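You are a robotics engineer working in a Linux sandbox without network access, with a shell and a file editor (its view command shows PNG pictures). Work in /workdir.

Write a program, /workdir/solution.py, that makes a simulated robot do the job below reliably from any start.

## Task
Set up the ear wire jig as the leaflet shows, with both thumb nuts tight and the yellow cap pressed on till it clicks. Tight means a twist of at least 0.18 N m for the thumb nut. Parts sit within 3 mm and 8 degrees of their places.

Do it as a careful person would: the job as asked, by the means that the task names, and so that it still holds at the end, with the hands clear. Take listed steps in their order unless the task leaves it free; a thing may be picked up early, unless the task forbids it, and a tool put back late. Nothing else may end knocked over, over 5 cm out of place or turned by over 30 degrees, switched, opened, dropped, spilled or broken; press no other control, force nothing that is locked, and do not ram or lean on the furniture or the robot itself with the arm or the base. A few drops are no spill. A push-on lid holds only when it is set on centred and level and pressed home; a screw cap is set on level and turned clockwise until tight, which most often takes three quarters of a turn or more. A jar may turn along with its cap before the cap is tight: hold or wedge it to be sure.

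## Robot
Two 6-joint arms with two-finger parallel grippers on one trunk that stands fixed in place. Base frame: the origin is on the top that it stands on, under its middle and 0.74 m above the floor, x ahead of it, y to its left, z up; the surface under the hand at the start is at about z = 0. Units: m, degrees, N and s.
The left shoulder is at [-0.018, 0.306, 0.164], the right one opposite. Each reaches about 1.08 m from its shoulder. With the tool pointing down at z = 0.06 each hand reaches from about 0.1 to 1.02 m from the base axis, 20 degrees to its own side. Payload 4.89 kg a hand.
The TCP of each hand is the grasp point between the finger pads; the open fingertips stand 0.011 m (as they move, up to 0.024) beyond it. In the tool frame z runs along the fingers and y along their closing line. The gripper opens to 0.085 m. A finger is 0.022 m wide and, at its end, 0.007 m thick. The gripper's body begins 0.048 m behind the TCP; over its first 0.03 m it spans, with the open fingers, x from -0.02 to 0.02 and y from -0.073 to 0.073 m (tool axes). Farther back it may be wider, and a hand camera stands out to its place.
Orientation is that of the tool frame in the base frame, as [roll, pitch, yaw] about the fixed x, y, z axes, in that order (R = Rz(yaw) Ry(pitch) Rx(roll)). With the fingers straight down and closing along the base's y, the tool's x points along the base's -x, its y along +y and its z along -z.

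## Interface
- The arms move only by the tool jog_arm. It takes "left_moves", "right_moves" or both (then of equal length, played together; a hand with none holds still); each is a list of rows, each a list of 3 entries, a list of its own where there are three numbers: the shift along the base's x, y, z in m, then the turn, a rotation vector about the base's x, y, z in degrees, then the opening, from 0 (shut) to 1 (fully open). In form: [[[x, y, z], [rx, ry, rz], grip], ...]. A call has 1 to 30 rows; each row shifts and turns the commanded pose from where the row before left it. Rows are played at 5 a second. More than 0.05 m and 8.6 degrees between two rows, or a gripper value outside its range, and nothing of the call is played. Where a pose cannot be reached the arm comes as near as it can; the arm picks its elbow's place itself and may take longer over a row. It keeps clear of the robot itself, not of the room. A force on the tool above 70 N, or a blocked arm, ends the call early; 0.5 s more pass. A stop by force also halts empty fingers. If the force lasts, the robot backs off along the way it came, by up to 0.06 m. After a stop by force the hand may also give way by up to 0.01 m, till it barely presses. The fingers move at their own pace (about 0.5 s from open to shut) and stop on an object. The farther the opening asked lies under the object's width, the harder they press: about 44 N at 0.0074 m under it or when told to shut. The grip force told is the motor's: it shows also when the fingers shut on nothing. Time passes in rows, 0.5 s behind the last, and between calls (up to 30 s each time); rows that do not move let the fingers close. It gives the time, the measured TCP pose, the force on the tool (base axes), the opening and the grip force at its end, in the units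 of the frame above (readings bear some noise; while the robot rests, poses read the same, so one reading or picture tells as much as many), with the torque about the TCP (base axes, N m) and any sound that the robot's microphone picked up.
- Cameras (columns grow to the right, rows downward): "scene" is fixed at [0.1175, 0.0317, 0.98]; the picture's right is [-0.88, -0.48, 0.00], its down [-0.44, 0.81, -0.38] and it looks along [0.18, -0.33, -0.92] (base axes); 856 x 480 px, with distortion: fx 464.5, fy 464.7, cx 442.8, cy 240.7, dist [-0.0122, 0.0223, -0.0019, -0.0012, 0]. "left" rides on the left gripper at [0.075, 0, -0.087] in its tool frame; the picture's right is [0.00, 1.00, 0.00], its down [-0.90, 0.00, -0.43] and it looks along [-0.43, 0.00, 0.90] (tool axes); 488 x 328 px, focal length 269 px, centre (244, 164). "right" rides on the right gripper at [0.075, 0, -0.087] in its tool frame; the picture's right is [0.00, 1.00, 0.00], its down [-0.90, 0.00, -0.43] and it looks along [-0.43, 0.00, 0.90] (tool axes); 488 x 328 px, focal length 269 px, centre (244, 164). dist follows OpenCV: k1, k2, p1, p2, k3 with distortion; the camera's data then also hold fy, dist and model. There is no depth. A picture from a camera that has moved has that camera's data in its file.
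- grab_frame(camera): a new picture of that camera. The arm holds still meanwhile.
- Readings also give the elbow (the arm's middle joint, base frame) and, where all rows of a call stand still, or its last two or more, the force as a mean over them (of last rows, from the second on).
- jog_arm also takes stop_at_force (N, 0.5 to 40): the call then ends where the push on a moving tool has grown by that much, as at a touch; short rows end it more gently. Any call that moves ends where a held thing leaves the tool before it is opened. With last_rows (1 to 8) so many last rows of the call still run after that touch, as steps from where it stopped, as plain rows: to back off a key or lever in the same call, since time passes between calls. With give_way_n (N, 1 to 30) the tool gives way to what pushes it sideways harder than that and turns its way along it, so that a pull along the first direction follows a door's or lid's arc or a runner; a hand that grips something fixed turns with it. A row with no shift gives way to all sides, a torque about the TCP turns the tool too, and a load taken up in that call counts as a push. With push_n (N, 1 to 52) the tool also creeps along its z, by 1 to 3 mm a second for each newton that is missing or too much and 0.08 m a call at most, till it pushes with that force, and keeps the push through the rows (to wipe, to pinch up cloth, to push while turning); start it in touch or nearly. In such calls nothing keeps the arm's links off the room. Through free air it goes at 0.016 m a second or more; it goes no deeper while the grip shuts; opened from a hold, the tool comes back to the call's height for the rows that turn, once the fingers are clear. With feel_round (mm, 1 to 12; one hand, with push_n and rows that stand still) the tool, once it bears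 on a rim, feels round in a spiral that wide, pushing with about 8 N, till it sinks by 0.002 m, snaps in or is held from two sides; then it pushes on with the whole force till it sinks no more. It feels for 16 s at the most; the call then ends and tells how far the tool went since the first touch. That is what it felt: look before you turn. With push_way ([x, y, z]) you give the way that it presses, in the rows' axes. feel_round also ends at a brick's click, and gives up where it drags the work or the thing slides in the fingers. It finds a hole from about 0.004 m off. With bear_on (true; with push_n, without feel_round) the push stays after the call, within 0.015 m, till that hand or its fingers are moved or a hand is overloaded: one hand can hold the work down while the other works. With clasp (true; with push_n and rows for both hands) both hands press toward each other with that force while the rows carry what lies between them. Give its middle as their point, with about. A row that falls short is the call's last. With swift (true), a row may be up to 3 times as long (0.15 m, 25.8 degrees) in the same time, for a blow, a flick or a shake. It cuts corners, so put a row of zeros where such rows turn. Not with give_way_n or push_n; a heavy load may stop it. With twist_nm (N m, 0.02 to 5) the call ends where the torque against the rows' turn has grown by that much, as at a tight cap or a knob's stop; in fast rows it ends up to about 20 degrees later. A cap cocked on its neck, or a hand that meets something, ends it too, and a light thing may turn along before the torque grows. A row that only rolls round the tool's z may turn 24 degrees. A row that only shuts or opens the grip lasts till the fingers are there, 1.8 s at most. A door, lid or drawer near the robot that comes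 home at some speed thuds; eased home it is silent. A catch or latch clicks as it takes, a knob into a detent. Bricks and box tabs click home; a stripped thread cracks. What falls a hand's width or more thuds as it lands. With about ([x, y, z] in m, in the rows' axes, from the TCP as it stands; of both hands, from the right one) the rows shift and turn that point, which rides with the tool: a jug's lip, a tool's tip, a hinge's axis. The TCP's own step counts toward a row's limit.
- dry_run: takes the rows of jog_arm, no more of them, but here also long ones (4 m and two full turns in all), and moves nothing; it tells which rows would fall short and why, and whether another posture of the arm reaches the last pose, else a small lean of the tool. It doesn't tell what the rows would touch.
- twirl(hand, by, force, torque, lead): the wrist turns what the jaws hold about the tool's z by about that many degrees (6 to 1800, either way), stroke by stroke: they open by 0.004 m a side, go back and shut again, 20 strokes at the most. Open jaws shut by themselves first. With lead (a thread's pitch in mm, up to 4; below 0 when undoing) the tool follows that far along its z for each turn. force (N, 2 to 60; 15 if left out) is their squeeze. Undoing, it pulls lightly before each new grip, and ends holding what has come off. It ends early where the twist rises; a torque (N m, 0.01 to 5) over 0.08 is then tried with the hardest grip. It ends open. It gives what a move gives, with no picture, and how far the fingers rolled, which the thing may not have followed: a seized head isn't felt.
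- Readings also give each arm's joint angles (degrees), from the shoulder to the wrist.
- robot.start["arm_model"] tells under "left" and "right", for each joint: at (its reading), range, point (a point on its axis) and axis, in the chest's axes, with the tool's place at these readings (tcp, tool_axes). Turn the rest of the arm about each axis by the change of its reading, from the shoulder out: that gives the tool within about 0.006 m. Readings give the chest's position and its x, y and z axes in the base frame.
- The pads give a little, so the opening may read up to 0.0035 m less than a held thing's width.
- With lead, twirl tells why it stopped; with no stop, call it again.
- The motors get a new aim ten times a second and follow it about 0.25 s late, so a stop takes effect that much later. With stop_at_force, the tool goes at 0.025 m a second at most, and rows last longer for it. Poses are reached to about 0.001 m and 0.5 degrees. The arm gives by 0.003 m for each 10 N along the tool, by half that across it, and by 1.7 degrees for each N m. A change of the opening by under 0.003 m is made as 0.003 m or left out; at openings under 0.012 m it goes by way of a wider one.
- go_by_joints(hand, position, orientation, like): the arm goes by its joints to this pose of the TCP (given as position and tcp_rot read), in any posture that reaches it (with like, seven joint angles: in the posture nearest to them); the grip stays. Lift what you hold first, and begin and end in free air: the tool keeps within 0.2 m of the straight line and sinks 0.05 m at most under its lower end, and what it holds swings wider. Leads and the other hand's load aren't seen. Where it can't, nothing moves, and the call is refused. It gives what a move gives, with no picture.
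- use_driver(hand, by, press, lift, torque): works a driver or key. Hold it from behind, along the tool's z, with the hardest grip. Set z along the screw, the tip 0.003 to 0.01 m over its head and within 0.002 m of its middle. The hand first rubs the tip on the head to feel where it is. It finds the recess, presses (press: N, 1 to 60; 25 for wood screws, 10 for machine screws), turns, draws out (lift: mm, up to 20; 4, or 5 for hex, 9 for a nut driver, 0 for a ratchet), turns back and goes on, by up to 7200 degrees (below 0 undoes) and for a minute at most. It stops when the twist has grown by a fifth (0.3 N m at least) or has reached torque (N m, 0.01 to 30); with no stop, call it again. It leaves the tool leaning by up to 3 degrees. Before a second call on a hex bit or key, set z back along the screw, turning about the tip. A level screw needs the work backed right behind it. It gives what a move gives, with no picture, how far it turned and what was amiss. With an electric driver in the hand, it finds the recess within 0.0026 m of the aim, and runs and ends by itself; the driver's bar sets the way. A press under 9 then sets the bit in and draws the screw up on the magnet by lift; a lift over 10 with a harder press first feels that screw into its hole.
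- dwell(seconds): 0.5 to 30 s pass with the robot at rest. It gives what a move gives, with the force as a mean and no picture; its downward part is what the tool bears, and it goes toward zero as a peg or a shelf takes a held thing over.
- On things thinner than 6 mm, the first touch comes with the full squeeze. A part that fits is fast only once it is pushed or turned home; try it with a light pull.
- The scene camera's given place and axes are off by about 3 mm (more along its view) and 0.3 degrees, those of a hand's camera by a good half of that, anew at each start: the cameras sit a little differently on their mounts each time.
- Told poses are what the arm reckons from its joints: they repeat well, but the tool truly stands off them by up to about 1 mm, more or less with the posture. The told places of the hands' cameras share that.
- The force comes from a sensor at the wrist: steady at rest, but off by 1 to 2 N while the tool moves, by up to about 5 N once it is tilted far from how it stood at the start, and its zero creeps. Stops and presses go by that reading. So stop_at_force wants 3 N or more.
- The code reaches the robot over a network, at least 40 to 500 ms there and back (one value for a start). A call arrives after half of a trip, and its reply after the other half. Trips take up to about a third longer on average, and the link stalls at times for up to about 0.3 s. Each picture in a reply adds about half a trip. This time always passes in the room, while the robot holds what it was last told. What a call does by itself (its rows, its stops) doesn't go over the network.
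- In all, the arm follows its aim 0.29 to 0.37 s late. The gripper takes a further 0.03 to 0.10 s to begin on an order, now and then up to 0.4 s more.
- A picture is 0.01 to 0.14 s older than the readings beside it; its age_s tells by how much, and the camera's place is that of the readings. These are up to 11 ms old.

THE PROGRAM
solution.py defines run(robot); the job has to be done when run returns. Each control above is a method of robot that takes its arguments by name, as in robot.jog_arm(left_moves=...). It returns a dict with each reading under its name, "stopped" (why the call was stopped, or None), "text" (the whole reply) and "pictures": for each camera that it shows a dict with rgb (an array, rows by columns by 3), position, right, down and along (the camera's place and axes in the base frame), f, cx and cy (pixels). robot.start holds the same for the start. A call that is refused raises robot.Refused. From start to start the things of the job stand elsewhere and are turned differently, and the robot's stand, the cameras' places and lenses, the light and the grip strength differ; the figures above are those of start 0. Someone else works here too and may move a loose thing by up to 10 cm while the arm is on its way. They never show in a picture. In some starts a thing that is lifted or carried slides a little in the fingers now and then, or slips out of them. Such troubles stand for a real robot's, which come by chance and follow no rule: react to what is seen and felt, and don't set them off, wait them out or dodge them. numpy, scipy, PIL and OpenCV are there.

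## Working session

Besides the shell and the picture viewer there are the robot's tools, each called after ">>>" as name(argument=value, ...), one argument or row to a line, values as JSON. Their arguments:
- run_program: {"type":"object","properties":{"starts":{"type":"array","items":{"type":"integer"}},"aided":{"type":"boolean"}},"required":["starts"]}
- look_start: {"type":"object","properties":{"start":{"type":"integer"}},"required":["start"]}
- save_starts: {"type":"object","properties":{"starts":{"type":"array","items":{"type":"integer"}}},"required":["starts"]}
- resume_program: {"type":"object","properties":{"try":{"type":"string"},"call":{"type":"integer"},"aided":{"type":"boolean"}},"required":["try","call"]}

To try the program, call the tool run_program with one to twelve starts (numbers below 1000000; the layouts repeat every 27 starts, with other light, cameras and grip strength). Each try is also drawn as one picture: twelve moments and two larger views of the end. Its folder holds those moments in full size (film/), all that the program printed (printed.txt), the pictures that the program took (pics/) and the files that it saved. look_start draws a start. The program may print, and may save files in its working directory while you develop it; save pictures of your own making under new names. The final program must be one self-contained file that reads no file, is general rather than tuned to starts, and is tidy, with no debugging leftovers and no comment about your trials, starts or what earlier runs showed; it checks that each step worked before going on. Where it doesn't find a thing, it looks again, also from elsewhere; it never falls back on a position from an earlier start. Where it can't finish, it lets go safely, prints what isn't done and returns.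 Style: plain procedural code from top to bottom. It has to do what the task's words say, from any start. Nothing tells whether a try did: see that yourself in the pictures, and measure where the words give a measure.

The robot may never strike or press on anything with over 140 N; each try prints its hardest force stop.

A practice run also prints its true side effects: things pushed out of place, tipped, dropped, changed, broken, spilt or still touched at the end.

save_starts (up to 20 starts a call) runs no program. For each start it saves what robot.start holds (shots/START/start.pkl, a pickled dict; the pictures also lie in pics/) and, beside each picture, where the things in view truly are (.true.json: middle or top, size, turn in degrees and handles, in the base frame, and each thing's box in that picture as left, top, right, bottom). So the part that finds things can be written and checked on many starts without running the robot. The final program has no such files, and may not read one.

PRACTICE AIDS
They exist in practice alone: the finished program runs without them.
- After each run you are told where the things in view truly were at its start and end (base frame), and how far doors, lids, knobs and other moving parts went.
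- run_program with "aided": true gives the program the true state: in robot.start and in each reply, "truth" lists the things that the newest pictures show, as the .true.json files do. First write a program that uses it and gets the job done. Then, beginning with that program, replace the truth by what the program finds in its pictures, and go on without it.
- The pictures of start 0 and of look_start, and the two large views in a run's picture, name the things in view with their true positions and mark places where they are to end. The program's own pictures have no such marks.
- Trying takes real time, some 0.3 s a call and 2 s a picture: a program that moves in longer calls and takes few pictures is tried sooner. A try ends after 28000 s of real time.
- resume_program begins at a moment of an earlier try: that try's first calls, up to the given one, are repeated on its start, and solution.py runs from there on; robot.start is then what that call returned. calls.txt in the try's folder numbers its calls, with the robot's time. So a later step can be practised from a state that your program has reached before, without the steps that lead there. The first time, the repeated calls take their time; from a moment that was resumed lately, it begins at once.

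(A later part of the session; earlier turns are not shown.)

>>> run_program(
  starts=[210,211,212,213,214,215,216,217,218,219,220,221],
  aided=false,
)

```text
start 210: the program ran to its end; ended at 1477 s after 585 calls; force stops 0; side effects: none; picture: runs/037_start210/film.png
truly, at the start (base frame, m): large former middle [0.406, -0.776, 0.017], turned -40.0 degrees; small former middle [0.18, -0.808, 0.017], turned -111.0 degrees; stop peg middle [0.319, -0.629, 0.007], turned -40.0 degrees; stop peg middle [0.456, -0.598, 0.017], turned 16.0 degrees; wire guide middle [0.375, -0.167, 0.006], turned -176.0 degrees; bending lever middle [0.415, -0.641, 0.014], turned -93.0 degrees; nylon roller middle [0.495, -0.295, 0.007], turned -98.0 degrees; thumb nut middle [0.057, -0.167, 0.008], turned 41.0 degrees; pivot cap middle [0.279, -0.154, 0.008], turned 130.0 degrees; ladybird eye middle [0.491, -0.044, 0.007], turned 90.0 degrees; ladybird spot middle [0.491, 0.008, 0.007], turned 90.0 degrees; ladybird eye middle [0.491, -0.094, 0.007], turned 90.0 degrees; ladybird head middle [0.427, -0.075, 0.006], turned -90.0 degrees; ladybird collar middle [0.426, 0.03, 0.006], turned -90.0 degrees; ladybird spot middle [0.491, 0.06, 0.007], turned 90.0 degrees; right wing case middle [0.312, -0.063, 0.006], turned -90.0 degrees
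truly, at the end (base frame, m): large former middle [0.304, -0.514, 0.023], turned -25.0 degrees; small former middle [0.338, -0.48, 0.023], turned 54.0 degrees; stop peg middle [0.304, -0.547, 0.023], turned -19.0 degrees; stop peg middle [0.304, -0.446, 0.023], turned 36.0 degrees; stop peg middle [0.338, -0.548, 0.023], turned 1.0 degrees; wire guide middle [0.317, -0.397, 0.026], turned 90.0 degrees; bending lever middle [0.378, -0.522, 0.033], turned -90.0 degrees; nylon roller middle [0.378, -0.491, 0.039], turned -128.0 degrees; thumb nut middle [0.283, -0.398, 0.039], turned -58.0 degrees; thumb nut middle [0.351, -0.398, 0.04], turned 9.0 degrees; pivot cap middle [0.377, -0.446, 0.04], turned 71.0 degrees; ladybird leg middle [0.444, 0.508, 0.005], turned 0.0 degrees; ladybird leg middle [0.444, 0.461, 0.005], turned 0.0 degrees; ladybird leg middle [0.334, 0.508, 0.005], turned 0.0 degrees; ladybird leg middle [0.334, 0.461, 0.005], turned 0.0 degrees; ladybird feeler middle [0.456, 0.402, 0.005], turned 0.0 degrees
A thumb nut is tightened to 0.32 N m.
A thumb nut is tightened to 0.34 N m.
The jig is set up.

start 211: the program ran to its end; ended at 1305 s after 564 calls; force stops 0; side effects: none; picture: runs/037_start211/film.png
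truly, at the start (base frame, m): large former middle [0.39, -0.826, 0.017], turned -153.0 degrees; small former middle [0.151, -0.734, 0.017], turned 132.0 degrees; stop peg middle [0.354, -0.78, 0.017], turned 84.0 degrees; stop peg middle [0.322, -0.97, 0.017], turned 169.0 degrees; stop peg middle [0.193, -0.759, 0.017], turned 19.0 degrees; wire guide middle [0.398, -0.479, 0.006], turned 11.0 degrees; bending lever middle [0.414, -0.674, 0.013], turned -101.0 degrees; thumb nut middle [0.103, -0.716, 0.008], turned 1.0 degrees; thumb nut middle [0.237, -0.287, 0.008], turned 130.0 degrees; pivot cap middle [0.297, -0.339, 0.008], turned 13.0 degrees; ladybird spot middle [0.441, -0.09, 0.007], turned 90.0 degrees; ladybird spot middle [0.441, -0.142, 0.007], turned 90.0 degrees; leaflet middle [0.58, 0.08, 0.133], turned -90.0 degrees; ladybird collar middle [0.377, -0.12, 0.006], turned -90.0 degrees; ladybird eye middle [0.441, -0.194, 0.007], turned 90.0 degrees; ladybird eye middle [0.441, -0.244, 0.007], turned 90.0 degrees
truly, at the end (base frame, m): large former middle [0.255, -0.664, 0.023], turned -168.0 degrees; small former middle [0.288, -0.63, 0.023], turned 162.0 degrees; stop peg middle [0.254, -0.596, 0.023], turned 168.0 degrees; wire guide middle [0.267, -0.548, 0.026], turned 90.0 degrees; bending lever middle [0.328, -0.673, 0.033], turned -90.0 degrees; nylon roller middle [0.328, -0.641, 0.039], turned -149.0 degrees; thumb nut middle [0.301, -0.548, 0.039], turned 48.0 degrees; thumb nut middle [0.233, -0.548, 0.039], turned 115.0 degrees; pivot cap middle [0.327, -0.596, 0.04], turned -45.0 degrees; right wing case middle [0.262, -0.213, 0.006], turned -90.0 degrees; ladybird head middle [0.377, -0.225, 0.006], turned -90.0 degrees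; left wing case middle [0.262, -0.117, 0.006], turned -90.0 degrees; ladybird eye middle [0.441, -0.244, 0.007], turned 90.0 degrees; ladybird eye middle [0.441, -0.194, 0.007], turned 90.0 degrees; ladybird collar middle [0.377, -0.12, 0.006], turned -90.0 degrees; ladybird spot middle [0.441, -0.142, 0.007], turned 90.0 degrees
A thumb nut is tightened to 0.40 N m.
A thumb nut is tightened to 0.40 N m.
Trying the pivot cap again: the pivot cap is no longer where it was.
The jig is set up.

start 212: the program ran to its end; ended at 1224 s after 591 calls; force stops 0; side effects: none; picture: runs/037_start212/film.png
truly, at the start (base frame, m): large former middle [0.385, -0.483, 0.017], turned -153.0 degrees; small former middle [0.467, -0.433, 0.017], turned -104.0 degrees; stop peg middle [0.466, -0.504, 0.017], turned 46.0 degrees; wire guide middle [0.432, -0.181, 0.006], turned -106.0 degrees; bending lever middle [0.417, -0.332, 0.013], turned -92.0 degrees; nylon roller middle [0.199, 0.063, 0.007], turned -122.0 degrees; thumb nut middle [0.16, -0.272, 0.008], turned 128.0 degrees; pivot cap middle [0.285, -0.101, 0.008], turned -41.0 degrees; ladybird eye middle [0.491, 0.056, 0.007], turned 90.0 degrees; ladybird eye middle [0.491, 0.106, 0.007], turned 90.0 degrees; ladybird head middle [0.427, 0.075, 0.006], turned -90.0 degrees; ladybird spot middle [0.491, 0.158, 0.007], turned 90.0 degrees; ladybird spot middle [0.491, 0.21, 0.007], turned 90.0 degrees; ladybird collar middle [0.426, 0.18, 0.006], turned -90.0 degrees; leaflet middle [0.616, -0.4, 0.133], turned -86.0 degrees; right wing case middle [0.312, 0.087, 0.006], turned -90.0 degrees
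truly, at the end (base frame, m): large former middle [0.304, -0.364, 0.023], turned -118.0 degrees; small former middle [0.338, -0.33, 0.023], turned -88.0 degrees; stop peg middle [0.338, -0.398, 0.023], turned -103.0 degrees; stop peg middle [0.304, -0.398, 0.023], turned 34.0 degrees; stop peg middle [0.304, -0.296, 0.023], turned 19.0 degrees; wire guide middle [0.317, -0.248, 0.026], turned -90.0 degrees; bending lever middle [0.377, -0.373, 0.033], turned -90.0 degrees; nylon roller middle [0.377, -0.341, 0.039], turned 161.0 degrees; thumb nut middle [0.283, -0.248, 0.039], turned 55.0 degrees; thumb nut middle [0.351, -0.248, 0.039], turned -5.0 degrees; pivot cap middle [0.377, -0.296, 0.04], turned -71.0 degrees; leaflet middle [0.63, 0.38, 0.133], turned -90.0 degrees; ladybird feeler middle [0.456, 0.552, 0.005], turned 0.0 degrees; ladybird leg middle [0.444, 0.611, 0.005], turned 0.0 degrees; leaf plaque middle [0.373, 0.38, 0.018], turned -90.0 degrees
A thumb nut is tightened to 0.40 N m.
A thumb nut is tightened to 0.40 N m.
Trying the large former again: the large former did not come along.
The jig is set up.

start 213: the program ran to its end; ended at 1170 s after 528 calls; force stops 0; side effects: none; picture: runs/037_start213/film.png
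truly, at the start (base frame, m): large former middle [0.477, -0.417, 0.017], turned -162.0 degrees; small former middle [0.506, -0.646, 0.017], turned -152.0 degrees; stop peg middle [0.489, -0.275, 0.017], turned -109.0 degrees; wire guide middle [0.524, -0.03, 0.006], turned -152.0 degrees; bending lever middle [0.335, -0.141, 0.013], turned 180.0 degrees; nylon roller middle [0.222, -0.015, 0.007], turned 161.0 degrees; thumb nut middle [0.426, -0.35, 0.008], turned -178.0 degrees; thumb nut middle [0.177, -0.276, 0.008], turned -12.0 degrees; pivot cap middle [0.198, -0.124, 0.008], turned 61.0 degrees; ladybird head middle [0.427, 0.125, 0.006], turned -90.0 degrees; ladybird eye middle [0.491, 0.106, 0.007], turned 90.0 degrees; right wing case middle [0.312, 0.137, 0.006], turned -90.0 degrees; ladybird eye middle [0.491, 0.156, 0.007], turned 90.0 degrees; leaflet middle [0.624, -0.315, 0.133], turned -92.0 degrees; ladybird spot middle [0.491, 0.208, 0.007], turned 90.0 degrees; ladybird collar middle [0.426, 0.23, 0.006], turned -90.0 degrees
truly, at the end (base frame, m): large former middle [0.305, -0.314, 0.023], turned 168.0 degrees; small former middle [0.338, -0.28, 0.023], turned 15.0 degrees; stop peg middle [0.338, -0.348, 0.023], turned 28.0 degrees; stop peg middle [0.304, -0.348, 0.023], turned 176.0 degrees; stop peg middle [0.304, -0.246, 0.023], turned -173.0 degrees; wire guide middle [0.317, -0.198, 0.026], turned -90.0 degrees; bending lever middle [0.378, -0.322, 0.033], turned -90.0 degrees; nylon roller middle [0.377, -0.291, 0.039], turned 112.0 degrees; thumb nut middle [0.351, -0.198, 0.039], turned -157.0 degrees; thumb nut middle [0.283, -0.198, 0.039], turned -69.0 degrees; pivot cap middle [0.377, -0.246, 0.04], turned 31.0 degrees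; leaflet middle [0.63, 0.43, 0.133], turned -90.0 degrees
A thumb nut is tightened to 0.40 N m.
A thumb nut is tightened to 0.40 N m.
The jig is set up.

start 214: the program ran to its end; ended at 1374 s after 550 calls; force stops 0; side effects: none; picture: runs/037_start214/film.png
truly, at the start (base frame, m): large former middle [0.238, -0.707, 0.017], turned -90.0 degrees; small former middle [0.24, -0.563, 0.017], turned 108.0 degrees; stop peg middle [0.473, -0.743, 0.017], turned 12.0 degrees; stop peg middle [0.243, -0.632, 0.017], turned -33.0 degrees; stop peg middle [0.474, -0.798, 0.017], turned 111.0 degrees; wire guide middle [0.147, -0.125, 0.006], turned 18.0 degrees; bending lever middle [0.435, -0.419, 0.013], turned 85.0 degrees; nylon roller middle [0.241, -0.353, 0.007], turned 124.0 degrees; thumb nut middle [0.267, -0.249, 0.008], turned 139.0 degrees; thumb nut middle [0.191, -0.505, 0.008], turned 124.0 degrees; pivot cap middle [0.188, -0.389, 0.008], turned 87.0 degrees; ladybird eye middle [0.491, -0.094, 0.007], turned 90.0 degrees; ladybird eye middle [0.491, -0.044, 0.007], turned 90.0 degrees; ladybird spot middle [0.491, 0.008, 0.007], turned 90.0 degrees; ladybird head middle [0.427, -0.075, 0.006], turned -90.0 degrees; ladybird spot middle [0.491, 0.06, 0.007], turned 90.0 degrees
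truly, at the end (base frame, m): large former middle [0.304, -0.514, 0.023], turned -118.0 degrees; small former middle [0.338, -0.48, 0.023], turned 63.0 degrees; stop peg middle [0.339, -0.548, 0.023], turned 13.0 degrees; stop peg middle [0.304, -0.446, 0.023], turned 12.0 degrees; stop peg middle [0.304, -0.548, 0.023], turned 111.0 degrees; wire guide middle [0.317, -0.398, 0.026], turned -90.0 degrees; bending lever middle [0.378, -0.522, 0.033], turned -90.0 degrees; nylon roller middle [0.378, -0.491, 0.039], turned -162.0 degrees; thumb nut middle [0.283, -0.398, 0.039], turned 102.0 degrees; thumb nut middle [0.351, -0.398, 0.039], turned 170.0 degrees; pivot cap middle [0.377, -0.446, 0.04], turned 118.0 degrees; ladybird leg middle [0.444, 0.508, 0.005], turned 0.0 degrees; ladybird leg middle [0.444, 0.461, 0.005], turned 0.0 degrees; ladybird leg middle [0.334, 0.508, 0.005], turned 0.0 degrees; ladybird leg middle [0.334, 0.461, 0.005], turned 0.0 degrees; ladybird feeler middle [0.456, 0.402, 0.005], turned 0.0 degrees
A thumb nut is tightened to 0.40 N m.
A thumb nut is tightened to 0.40 N m.
The jig is set up.

start 215: the program ran to its end; ended at 1150 s after 531 calls; force stops 0; side effects: none; picture: runs/037_start215/film.png
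truly, at the start (base frame, m): large former middle [0.339, -0.348, 0.023], turned 122.0 degrees; stop peg middle [0.396, -0.49, 0.006], turned -1.0 degrees; stop peg middle [0.302, -0.63, 0.017], turned -96.0 degrees; stop peg middle [0.431, -0.399, 0.017], turned -100.0 degrees; wire guide middle [0.35, -0.061, 0.006], turned 136.0 degrees; bending lever middle [0.454, -0.214, 0.013], turned 100.0 degrees; nylon roller middle [0.171, -0.031, 0.007], turned 120.0 degrees; thumb nut middle [0.198, -0.193, 0.008], turned 44.0 degrees; thumb nut middle [0.468, -0.006, 0.008], turned -69.0 degrees; pivot cap middle [0.112, -0.055, 0.008], turned -28.0 degrees; leaflet middle [0.599, -0.378, 0.133], turned -90.0 degrees; ladybird head middle [0.427, 0.125, 0.006], turned -90.0 degrees; ladybird eye middle [0.491, 0.106, 0.007], turned 90.0 degrees; right wing case middle [0.312, 0.137, 0.006], turned -90.0 degrees; ladybird eye middle [0.491, 0.156, 0.007], turned 90.0 degrees; ladybird spot middle [0.491, 0.208, 0.007], turned 90.0 degrees
truly, at the end (base frame, m): large former middle [0.304, -0.314, 0.023], turned 107.0 degrees; small former middle [0.338, -0.28, 0.023], turned -157.0 degrees; stop peg middle [0.338, -0.348, 0.023], turned -161.0 degrees; stop peg middle [0.304, -0.246, 0.023], turned -171.0 degrees; stop peg middle [0.305, -0.348, 0.023], turned -114.0 degrees; wire guide middle [0.317, -0.198, 0.026], turned 90.0 degrees; bending lever middle [0.377, -0.322, 0.033], turned -90.0 degrees; nylon roller middle [0.377, -0.291, 0.039], turned 60.0 degrees; thumb nut middle [0.351, -0.198, 0.039], turned 30.0 degrees; thumb nut middle [0.283, -0.198, 0.039], turned -94.0 degrees; pivot cap middle [0.377, -0.246, 0.04], turned -103.0 degrees; leaflet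 middle [0.63, 0.43, 0.133], turned -90.0 degrees; leaf plaque middle [0.373, 0.43, 0.018], turned -90.0 degrees; ladybird feeler middle [0.456, 0.602, 0.005], turned 0.0 degrees; ladybird feeler middle [0.366, 0.602, 0.005], turned 0.0 degrees; ladybird leg middle [0.444, 0.661, 0.005], turned 0.0 degrees
A thumb nut is tightened to 0.40 N m.
A thumb nut is tightened to 0.40 N m.
The jig is set up.

start 216: the program ran to its end; ended at 1362 s after 691 calls; force stops 0; side effects: none; picture: runs/037_start216/film.png
truly, at the start (base frame, m): large former middle [0.427, -0.415, 0.017], turned -87.0 degrees; small former middle [0.226, -0.36, 0.017], turned 174.0 degrees; stop peg middle [0.214, -0.279, 0.017], turned 153.0 degrees; stop peg middle [0.495, -0.353, 0.017], turned 142.0 degrees; stop peg middle [0.16, -0.327, 0.017], turned -97.0 degrees; wire guide middle [0.182, -0.21, 0.006], turned 130.0 degrees; bending lever middle [0.445, -0.198, 0.013], turned 88.0 degrees; nylon roller middle [0.14, -0.134, 0.007], turned -178.0 degrees; thumb nut middle [0.377, -0.006, 0.008], turned 9.0 degrees; thumb nut middle [0.255, 0.071, 0.008], turned 25.0 degrees; pivot cap middle [0.367, -0.066, 0.008], turned -39.0 degrees; leaflet middle [0.625, -0.297, 0.133], turned -90.0 degrees; ladybird head middle [0.427, 0.125, 0.006], turned -90.0 degrees; ladybird eye middle [0.491, 0.106, 0.007], turned 90.0 degrees; right wing case middle [0.312, 0.137, 0.006], turned -90.0 degrees; ladybird eye middle [0.491, 0.156, 0.007], turned 90.0 degrees
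truly, at the end (base frame, m): large former middle [0.305, -0.314, 0.023], turned 64.0 degrees; small former middle [0.339, -0.28, 0.023], turned 129.0 degrees; stop peg middle [0.304, -0.246, 0.023], turned 153.0 degrees; stop peg middle [0.338, -0.348, 0.023], turned 84.0 degrees; stop peg middle [0.304, -0.348, 0.023], turned -61.0 degrees; wire guide middle [0.317, -0.198, 0.026], turned 90.0 degrees; bending lever middle [0.376, -0.323, 0.033], turned -91.0 degrees; nylon roller middle [0.377, -0.292, 0.039], turned 137.0 degrees; thumb nut middle [0.283, -0.198, 0.039], turned -18.0 degrees; thumb nut middle [0.351, -0.198, 0.039], turned -171.0 degrees; pivot cap middle [0.377, -0.246, 0.04], turned -68.0 degrees; leaflet middle [0.63, 0.43, 0.133], turned -90.0 degrees
Trying the thumb nut again: stopped in row 5 (right hand): the held thing left the tool; the commanded pose is now the measured one.
A thumb nut is tightened to 0.40 N m.
A thumb nut is tightened to 0.40 N m.
Trying the large former again: stopped in row 7 (right hand): the held thing left the tool; the commanded pose is now the measured one.
The jig is set up.

start 217: the program ran to its end; ended at 2874 s after 1043 calls; force stops 0; side effects: none; picture: runs/037_start217/film.png
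truly, at the start (base frame, m): large former middle [0.288, -0.473, 0.017], turned 175.0 degrees; small former middle [0.255, -0.608, 0.017], turned 121.0 degrees; stop peg middle [0.41, -0.548, 0.017], turned -63.0 degrees; stop peg middle [0.341, -0.469, 0.006], turned 0.0 degrees; stop peg middle [0.544, -0.591, 0.017], turned 135.0 degrees; wire guide middle [0.314, -0.12, 0.006], turned 79.0 degrees; bending lever middle [0.433, -0.374, 0.013], turned -85.0 degrees; nylon roller middle [0.487, -0.094, 0.007], turned -156.0 degrees; thumb nut middle [0.47, -0.197, 0.008], turned 164.0 degrees; thumb nut middle [0.44, -0.15, 0.008], turned -178.0 degrees; ladybird eye middle [0.491, 0.056, 0.007], turned 90.0 degrees; ladybird eye middle [0.491, 0.106, 0.007], turned 90.0 degrees; leaflet middle [0.619, -0.316, 0.133], turned -88.0 degrees; ladybird head middle [0.427, 0.075, 0.006], turned -90.0 degrees; ladybird spot middle [0.491, 0.158, 0.007], turned 90.0 degrees; ladybird collar middle [0.426, 0.18, 0.006], turned -90.0 degrees
truly, at the end (base frame, m): large former middle [0.304, -0.364, 0.023], turned 102.0 degrees; small former middle [0.339, -0.33, 0.023], turned 61.0 degrees; stop peg middle [0.338, -0.398, 0.023], turned -48.0 degrees; stop peg middle [0.304, -0.398, 0.023], turned 56.0 degrees; stop peg middle [0.305, -0.296, 0.023], turned 165.0 degrees; wire guide middle [0.317, -0.248, 0.026], turned 90.0 degrees; bending lever middle [0.377, -0.372, 0.033], turned -91.0 degrees; nylon roller middle [0.377, -0.34, 0.039], turned 173.0 degrees; thumb nut middle [0.283, -0.248, 0.039], turned 143.0 degrees; thumb nut middle [0.351, -0.248, 0.039], turned 158.0 degrees; pivot cap middle [0.377, -0.296, 0.04], turned 133.0 degrees; leaflet middle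 [0.63, 0.38, 0.133], turned -90.0 degrees; ladybird feeler middle [0.456, 0.552, 0.005], turned 0.0 degrees; ladybird feeler middle [0.366, 0.552, 0.005], turned 0.0 degrees; ladybird leg middle [0.444, 0.611, 0.005], turned 0.0 degrees; leaf plaque middle [0.373, 0.38, 0.018], turned -90.0 degrees
A thumb nut is tightened to 0.40 N m.
A thumb nut is tightened to 0.40 N m.
Trying the stop peg again: the stop peg cannot be got at.
The jig is set up.

start 218: the program ran to its end; ended at 1421 s after 738 calls; force stops 0; side effects: none; picture: runs/037_start218/film.png
truly, at the start (base frame, m): large former middle [0.433, -0.58, 0.017], turned 89.0 degrees; small former middle [0.453, -0.821, 0.017], turned -54.0 degrees; stop peg middle [0.182, -0.683, 0.017], turned 67.0 degrees; stop peg middle [0.204, -0.818, 0.017], turned 86.0 degrees; stop peg middle [0.229, -0.666, 0.017], turned 124.0 degrees; wire guide middle [0.453, -0.699, 0.006], turned -68.0 degrees; bending lever middle [0.136, -0.258, 0.013], turned 176.0 degrees; nylon roller middle [0.419, -0.418, 0.007], turned -135.0 degrees; thumb nut middle [0.221, -0.431, 0.008], turned 147.0 degrees; thumb nut middle [0.347, -0.406, 0.008], turned 162.0 degrees; pivot cap middle [0.209, -0.614, 0.008], turned 147.0 degrees; ladybird spot middle [0.491, -0.04, 0.007], turned 90.0 degrees; leaflet middle [0.63, 0.13, 0.133], turned -90.0 degrees; ladybird collar middle [0.427, -0.07, 0.006], turned -90.0 degrees; ladybird spot middle [0.491, -0.092, 0.007], turned 90.0 degrees; ladybird eye middle [0.491, -0.144, 0.007], turned 90.0 degrees
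truly, at the end (base frame, m): large former middle [0.304, -0.614, 0.023], turned -71.0 degrees; small former middle [0.338, -0.58, 0.023], turned -55.0 degrees; stop peg middle [0.339, -0.648, 0.023], turned 97.0 degrees; stop peg middle [0.305, -0.648, 0.023], turned 101.0 degrees; stop peg middle [0.304, -0.546, 0.023], turned 154.0 degrees; wire guide middle [0.317, -0.498, 0.026], turned -90.0 degrees; bending lever middle [0.377, -0.622, 0.033], turned -90.0 degrees; nylon roller middle [0.377, -0.591, 0.039], turned -151.0 degrees; thumb nut middle [0.283, -0.498, 0.039], turned 131.0 degrees; thumb nut middle [0.351, -0.498, 0.039], turned 150.0 degrees; pivot cap middle [0.377, -0.546, 0.04], turned 95.0 degrees; right wing case middle [0.312, -0.163, 0.006], turned -90.0 degrees; ladybird head middle [0.427, -0.175, 0.006], turned -90.0 degrees; ladybird leg middle [0.334, 0.408, 0.005], turned 0.0 degrees; left wing case middle [0.312, -0.067, 0.006], turned -90.0 degrees; ladybird eye middle [0.491, -0.194, 0.007], turned 90.0 degrees
Trying the wire guide again: stopped in row 8 (right hand): the held thing left the tool; the commanded pose is now the measured one.
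A thumb nut is tightened to 0.40 N m.
A thumb nut is tightened to 0.40 N m.
Trying the bending lever again: stopped in row 2 (right hand): the held thing left the tool; the commanded pose is now the measured one.
Trying the bending lever again: stopped in row 11 (right hand): the held thing left the tool; the commanded pose is now the measured one.
Trying the pivot cap again: the pivot cap did not come along.
The jig is set up.

start 219: the program ran to its end; ended at 1628 s after 771 calls; force stops 0; side effects: none; picture: runs/037_start219/film.png
truly, at the start (base frame, m): large former middle [0.369, -0.417, 0.017], turned -120.0 degrees; small former middle [0.206, -0.629, 0.017], turned 97.0 degrees; stop peg middle [0.264, -0.42, 0.017], turned 18.0 degrees; stop peg middle [0.478, -0.205, 0.017], turned -34.0 degrees; stop peg middle [0.224, -0.421, 0.017], turned -157.0 degrees; bending lever middle [0.453, -0.488, 0.013], turned -103.0 degrees; nylon roller middle [0.438, -0.245, 0.007], turned -116.0 degrees; thumb nut middle [0.263, -0.068, 0.008], turned 179.0 degrees; thumb nut middle [0.297, 0.043, 0.008], turned 91.0 degrees; pivot cap middle [0.272, -0.118, 0.008], turned -107.0 degrees; ladybird eye middle [0.491, 0.106, 0.007], turned 90.0 degrees; leaflet middle [0.613, -0.227, 0.133], turned -91.0 degrees; ladybird head middle [0.427, 0.125, 0.006], turned -90.0 degrees; ladybird eye middle [0.491, 0.156, 0.007], turned 90.0 degrees; right wing case middle [0.312, 0.137, 0.006], turned -90.0 degrees; ladybird spot middle [0.491, 0.208, 0.007], turned 90.0 degrees
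truly, at the end (base frame, m): large former middle [0.304, -0.314, 0.023], turned 153.0 degrees; small former middle [0.338, -0.28, 0.023], turned -158.0 degrees; stop peg middle [0.304, -0.246, 0.023], turned -42.0 degrees; stop peg middle [0.338, -0.348, 0.023], turned -124.0 degrees; stop peg middle [0.304, -0.348, 0.023], turned -125.0 degrees; wire guide middle [0.317, -0.198, 0.026], turned 90.0 degrees; bending lever middle [0.377, -0.322, 0.033], turned -90.0 degrees; nylon roller middle [0.377, -0.291, 0.039], turned -115.0 degrees; thumb nut middle [0.283, -0.198, 0.039], turned -110.0 degrees; thumb nut middle [0.351, -0.198, 0.039], turned 69.0 degrees; pivot cap middle [0.377, -0.246, 0.04], turned -137.0 degrees; leaflet middle [0.63, 0.43, 0.133], turned -90.0 degrees; leaf plaque middle [0.373, 0.43, 0.018], turned -90.0 degrees; leaflet middle [0.613, -0.227, 0.133], turned -91.0 degrees
Trying the wire guide again: the fingers did not close on the wire guide.
Trying the thumb nut again: stopped in row 9 (right hand): the held thing left the tool; the commanded pose is now the measured one.
A thumb nut is tightened to 0.40 N m.
A thumb nut is tightened to 0.40 N m.
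The jig is set up.

start 220: the program ran to its end; ended at 3212 s after 1216 calls; force stops 0; side effects: none; picture: runs/037_start220/film.png
truly, at the start (base frame, m): large former middle [0.097, -0.696, 0.017], turned -119.0 degrees; small former middle [0.463, -0.468, 0.017], turned -93.0 degrees; stop peg middle [0.368, -0.719, 0.006], turned 0.0 degrees; stop peg middle [0.121, -0.879, 0.017], turned -100.0 degrees; stop peg middle [0.43, -0.583, 0.006], turned 89.0 degrees; wire guide middle [0.327, -0.359, 0.006], turned -138.0 degrees; bending lever middle [0.163, -0.594, 0.013], turned -88.0 degrees; nylon roller middle [0.48, -0.558, 0.007], turned 76.0 degrees; thumb nut middle [0.219, -0.281, 0.008], turned -149.0 degrees; pivot cap middle [0.196, -0.213, 0.008], turned -140.0 degrees; ladybird collar middle [0.427, -0.07, 0.006], turned -90.0 degrees; left wing case middle [0.312, -0.067, 0.006], turned -90.0 degrees; ladybird spot middle [0.491, -0.04, 0.007], turned 90.0 degrees; ladybird spot middle [0.491, -0.092, 0.007], turned 90.0 degrees; right wing case middle [0.312, -0.163, 0.006], turned -90.0 degrees; leaf plaque middle [0.373, 0.13, 0.018], turned -90.0 degrees
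truly, at the end (base frame, m): large former middle [0.304, -0.614, 0.023], turned -65.0 degrees; small former middle [0.338, -0.58, 0.023], turned -121.0 degrees; stop peg middle [0.305, -0.648, 0.023], turned 40.0 degrees; stop peg middle [0.304, -0.546, 0.023], turned 125.0 degrees; stop peg middle [0.339, -0.648, 0.023], turned 43.0 degrees; wire guide middle [0.317, -0.497, 0.026], turned -90.0 degrees; bending lever middle [0.378, -0.622, 0.033], turned -89.0 degrees; nylon roller middle [0.377, -0.591, 0.039], turned 62.0 degrees; thumb nut middle [0.351, -0.498, 0.039], turned 11.0 degrees; thumb nut middle [0.283, -0.498, 0.039], turned -89.0 degrees; pivot cap middle [0.377, -0.546, 0.041], turned -95.0 degrees; right wing case middle [0.312, -0.163, 0.006], turned -90.0 degrees; ladybird head middle [0.427, -0.175, 0.006], turned -90.0 degrees; ladybird leg middle [0.444, 0.408, 0.005], turned 0.0 degrees; ladybird leg middle [0.334, 0.408, 0.005], turned 0.0 degrees; left wing case middle [0.312, -0.067, 0.006], turned -90.0 degrees
Trying the thumb nut again: stopped in row 6 (right hand): the held thing left the tool; the commanded pose is now the measured one.
A thumb nut is tightened to 0.40 N m.
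A thumb nut is tightened to 0.40 N m.
Trying the large former again: stopped in row 8 (right hand): the held thing left the tool; the commanded pose is now the measured one.
The jig is set up.

start 221: the program ran to its end; ended at 1133 s after 513 calls; force stops 0; side effects: none; picture: runs/037_start221/film.png
truly, at the start (base frame, m): large former middle [0.308, -0.433, 0.017], turned -99.0 degrees; small former middle [0.444, -0.458, 0.017], turned 153.0 degrees; stop peg middle [0.488, -0.214, 0.017], turned -1.0 degrees; stop peg middle [0.547, -0.484, 0.017], turned 169.0 degrees; bending lever middle [0.139, -0.27, 0.013], turned -76.0 degrees; nylon roller middle [0.304, -0.059, 0.007], turned 129.0 degrees; thumb nut middle [0.48, -0.171, 0.008], turned 77.0 degrees; thumb nut middle [0.246, -0.091, 0.008], turned -145.0 degrees; pivot cap middle [0.233, -0.269, 0.008], turned -137.0 degrees; ladybird eye middle [0.491, 0.106, 0.007], turned 90.0 degrees; ladybird head middle [0.427, 0.125, 0.006], turned -90.0 degrees; leaflet middle [0.63, -0.234, 0.133], turned -89.0 degrees; ladybird eye middle [0.491, 0.156, 0.007], turned 90.0 degrees; right wing case middle [0.312, 0.137, 0.006], turned -90.0 degrees; ladybird spot middle [0.491, 0.208, 0.007], turned 90.0 degrees; ladybird collar middle [0.426, 0.23, 0.006], turned -90.0 degrees
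truly, at the end (base frame, m): large former middle [0.305, -0.314, 0.023], turned -144.0 degrees; small former middle [0.338, -0.279, 0.023], turned -177.0 degrees; stop peg middle [0.305, -0.348, 0.023], turned -91.0 degrees; stop peg middle [0.305, -0.246, 0.023], turned -102.0 degrees; stop peg middle [0.339, -0.348, 0.023], turned 124.0 degrees; wire guide middle [0.317, -0.198, 0.026], turned 90.0 degrees; bending lever middle [0.377, -0.322, 0.033], turned -91.0 degrees; nylon roller middle [0.378, -0.291, 0.039], turned 84.0 degrees; thumb nut middle [0.283, -0.198, 0.039], turned 102.0 degrees; thumb nut middle [0.351, -0.198, 0.039], turned -174.0 degrees; pivot cap middle [0.377, -0.246, 0.04], turned 178.0 degrees; leaflet middle [0.63, 0.43, 0.133], turned -90.0 degrees
A thumb nut is tightened to 0.40 N m.
A thumb nut is tightened to 0.40 N m.
The jig is set up.
```

```bash
cd /workdir && ls && python dev/final_views.py 037; ls -la /tmp/a.png; cat dev/final_views.py
```

```text
dev
pics
runs
shots
solution.py
start0
-rw-r--r-- 1 agent agent 1285202 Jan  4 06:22 /tmp/a.png
# final_views.py RUN : the plate seen from above at the end of each try, from the check_all views
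exec(open('dev/lib.py').read())
ims=[]
for d in sorted(glob.glob(f'runs/{sys.argv[1]}_*')):
    k=int(d.split('start')[1]); c=np.array([.33,-.28,.032])+off(k)
    P=sorted(glob.glob(d+'/pics/*_right.png'),key=lambda p:int(os.path.basename(p).split('_')[0]))[-8:]
    best=None
    for p in P[::-1]:
        q=picture(p); v=dict(eye=told_pose(q),f=q['f'],centre=np.array([q['cx'],q['cy']])-.5,image=np.float32(q['rgb']))
        if length(v['eye'][:3,3]-c)>0.24: best=v; break
    x,y=np.mgrid[.085:-.085:230j,.12:-.145:350j]
    im=sample(best['image'],pixels(best,c+np.dstack([x,y,0*x])),cv2.INTER_CUBIC)
    im=np.ascontiguousarray(np.clip(im,0,255).astype(np.uint8)); cv2.putText(im,str(k),(4,18),0,.6,(0,255,255),2); ims.append(im)
save('/tmp/a.png',grid(ims,4))
```

```bash
cd /workdir; ls runs 2>/dev/null | tail; ls tries 2>/dev/null | tail -20
```

```text
run 021 (aided 103,110,111,149,151,152,153,156,159,160): 10/10 seated with the askew/clear_away code
calibration fit had local minima when the mount is far off (021/152) -> best_mount multi-start. dev/cal_check.py lists jig errors per run
added shove/ways_to_shove, handiness, s[tried]; dev/stress.py = full job with injected drops (build.py dev/stress.py)
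run 023 (stress, aided 162,164,170,172,175,177,181,184): 6/8; 177 and 181 failed at dropped large former
far wall is at jig x=415 (fixed); relocate(); shove at two heights. Next: stress batch 024, then tidy + final unaided
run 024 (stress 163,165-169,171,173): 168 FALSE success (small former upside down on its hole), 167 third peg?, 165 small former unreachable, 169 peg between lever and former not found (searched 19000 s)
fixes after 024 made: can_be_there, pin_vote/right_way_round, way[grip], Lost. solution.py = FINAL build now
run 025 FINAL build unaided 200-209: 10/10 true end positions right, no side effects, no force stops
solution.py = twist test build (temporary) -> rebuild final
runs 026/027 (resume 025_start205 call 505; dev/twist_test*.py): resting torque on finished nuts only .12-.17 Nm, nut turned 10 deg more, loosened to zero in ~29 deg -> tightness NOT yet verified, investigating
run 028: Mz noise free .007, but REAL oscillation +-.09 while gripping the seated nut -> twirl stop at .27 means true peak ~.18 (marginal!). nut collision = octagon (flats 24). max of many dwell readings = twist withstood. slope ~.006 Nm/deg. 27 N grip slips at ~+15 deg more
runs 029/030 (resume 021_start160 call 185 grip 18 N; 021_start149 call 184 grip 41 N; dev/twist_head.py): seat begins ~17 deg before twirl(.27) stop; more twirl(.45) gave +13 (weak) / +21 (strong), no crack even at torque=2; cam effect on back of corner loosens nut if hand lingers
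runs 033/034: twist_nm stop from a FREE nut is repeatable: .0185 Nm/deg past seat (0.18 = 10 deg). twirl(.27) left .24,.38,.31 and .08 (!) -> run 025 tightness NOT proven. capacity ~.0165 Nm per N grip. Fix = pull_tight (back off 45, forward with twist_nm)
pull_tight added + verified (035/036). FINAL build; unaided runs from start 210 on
037_start212
037_start213
037_start214
037_start215
037_start216
037_start217
037_start218
037_start219
037_start220
037_start221
```

View /tmp/a.png

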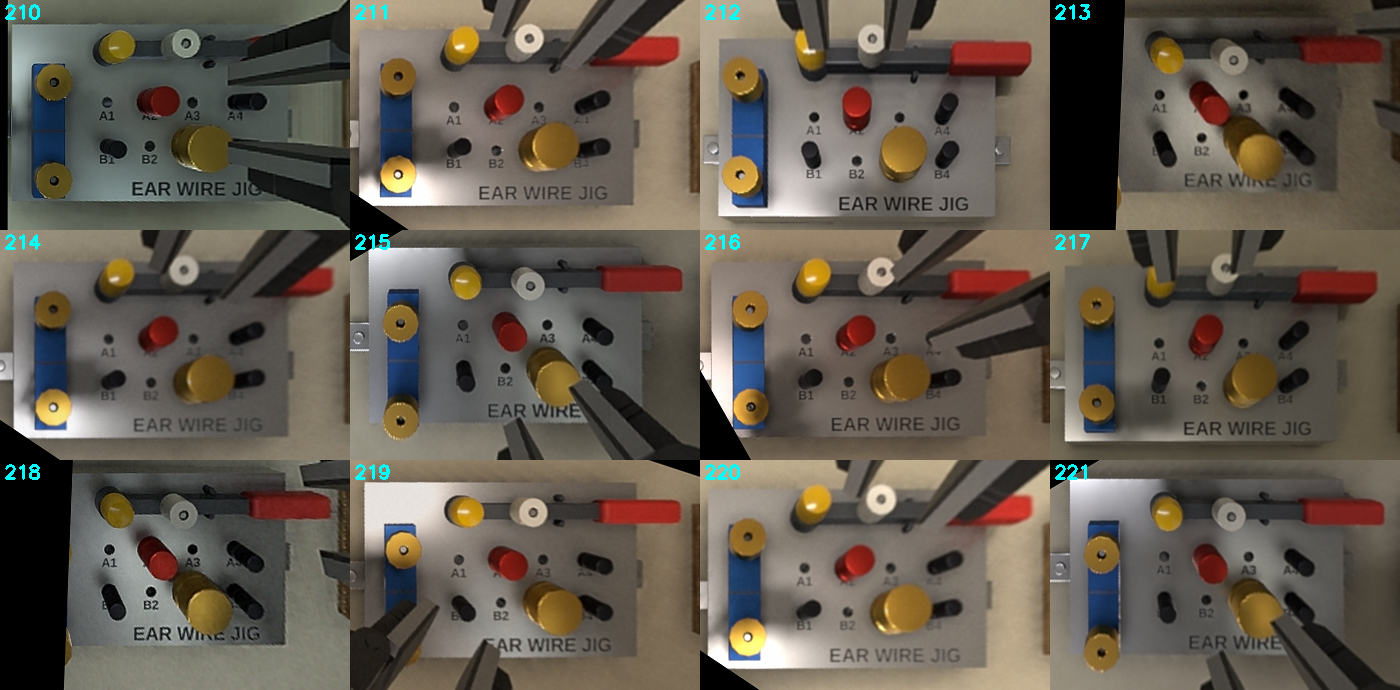

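```bash
cd /workdir; ls runs/037_start220 runs/037_start220/film; cat runs/037_start220/printed.txt; cat runs/037_start210/printed.txt; cat runs/037_start211/printed.txt
```

```text
runs/037_start220:
calls.txt
film
film.png
pics
printed.txt
solution.py

runs/037_start220/film:
00_0s.png
01_57s.png
02_121s.png
03_194s.png
04_405s.png
05_770s.png
06_1060s.png
07_1394s.png
08_1719s.png
09_2139s.png
10_2679s.png
11_3212s.png
Trying the thumb nut again: stopped in row 6 (right hand): the held thing left the tool; the commanded pose is now the measured one.
A thumb nut is tightened to 0.40 N m.
A thumb nut is tightened to 0.40 N m.
Trying the large former again: stopped in row 8 (right hand): the held thing left the tool; the commanded pose is now the measured one.
The jig is set up.
A thumb nut is tightened to 0.32 N m.
A thumb nut is tightened to 0.34 N m.
The jig is set up.
A thumb nut is tightened to 0.40 N m.
A thumb nut is tightened to 0.40 N m.
Trying the pivot cap again: the pivot cap is no longer where it was.
The jig is set up.
```

```bash
cd /workdir && head -5 runs/037_start220/calls.txt | cut -c1-300; grep -n -i "snap\|heard" runs/037_start2*/calls.txt | cut -c1-260 | head -40; grep -n "def press" -A60 solution.py | head -110
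```

```text
1 1.1 s dwell
2 4.8 s jog_arm
3 6.6 s jog_arm
4 6.8 s dry_run
5 10.8 s jog_arm
1622:def press(s, thing, force):
1623-    """Press on a thing's top with the shut fingers, harder and harder, till it clicks or the force is reached."""
1624-    top = np.r_[thing["pose"][:2, 3], rim_points(thing["solids"])[:, 2].max()]
1625-    come_down_on(s, top - 0.002 * UP, 0, 0)
1626-    touch, rest = s["aim"], s["force"][2]
1627-    for depth in np.arange(0.002, 0.03, 0.0015):
1628-        if play(s, [shifted(touch, -depth * UP)])["stopped"] or s["clicked"] or s["force"][2] - rest > force:
1629-            break
1630-    play(s, straight(s["aim"], touch, 0.004))
1631-    withdraw(s)
1632-
1633-
1634-def straighten(s, seat):
1635-    """Turn the lever into line, by shutting the fingers on its handle where that should be."""
1636-    poses = np.array([seat @ pose(0.135, 0, 0.006, pitch=tilt, yaw=yaw) @ pose(z=fingertip(0.03)) @ DOWN
1637-                      for tilt in range(-30, 31, 15) for yaw in (0, 180)])
1638-    s["opening"] = 0.034
1639-    tool = stand_over(s, poses, s["opening"], obstacles(s))
1640-    if tool is None or feel_down(s, tool, 0, 5) > 0.003:
1641-        raise Trouble("the fingers do not get round the lever's handle")
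1642-    set_opening(s, 0.013)
1643-    set_opening(s, 0.026)
1644-    withdraw(s)
1645-
1646-
1647-def as_seated(s, kind, seat, views):
1648-    """A part as it is found at its seat in some views, with how far its middle is above and beside its place."""
1649-    views = [dict(view, eye=shifted(view["eye"], -plate_offset(s, view))) for view in views]
1650-    guesses = [thing_at(kind, shifted(seat, up * UP)) for up in np.arange(0, 0.016, 0.003)]
1651-    spread = [0.0005, 0.0005, 0.003, 0.03, 0.03, 0.03]
1652-    thing = max((refined(s, guess, views, spread) for guess in guesses), key=score_of)
1653-    x, y, z = (rim_points(thing["solids"]) - rim_points(guesses[0]["solids"])).mean(0)
1654-    return dict(thing, height=z, aside=np.hypot(x, y))
1655-
1656-
1657-def inspect(s, kind, seat):
1658-    """Look closely at a seat.  Returns the part that is in it, or None."""
1659-    views = []
1660-    for least in (0.62, 0.55):
1661-        views = look_round(s, thing_at(kind, seat), 40, views)
1662-        thing = as_seated(s, kind, seat, views)
1663-        in_line = length((thing["pose"] - seat)[:2, 3]) < 0.0025 and angle_between(thing["pose"][:3, 2], UP) < 7
1664-        if thing["score"] > least and in_line:
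1665-            s["loose"] = [other for other in s["loose"] if gap_between(thing, other) > -0.0035]
1666-            return thing
1667-    return None
1668-
1669-
1670-# ---------------------------------------------------------------- the job
1671-
1672-HOME = 0.002
1673-
1674-
1675-def recover(s):
1676-    """After trouble: get the hand empty and clear of everything."""
1677-    note(s, s["robot"].dwell(seconds=2))
1678-    s["aim"], held = s["tool"], s["held"]
1679-    dropped = held and s["width"] < held["width"] - 0.005
1680-    if dropped:
1681-        s["held"] = None
1682-    if s["tool"][2, 3] < 0.09:
```

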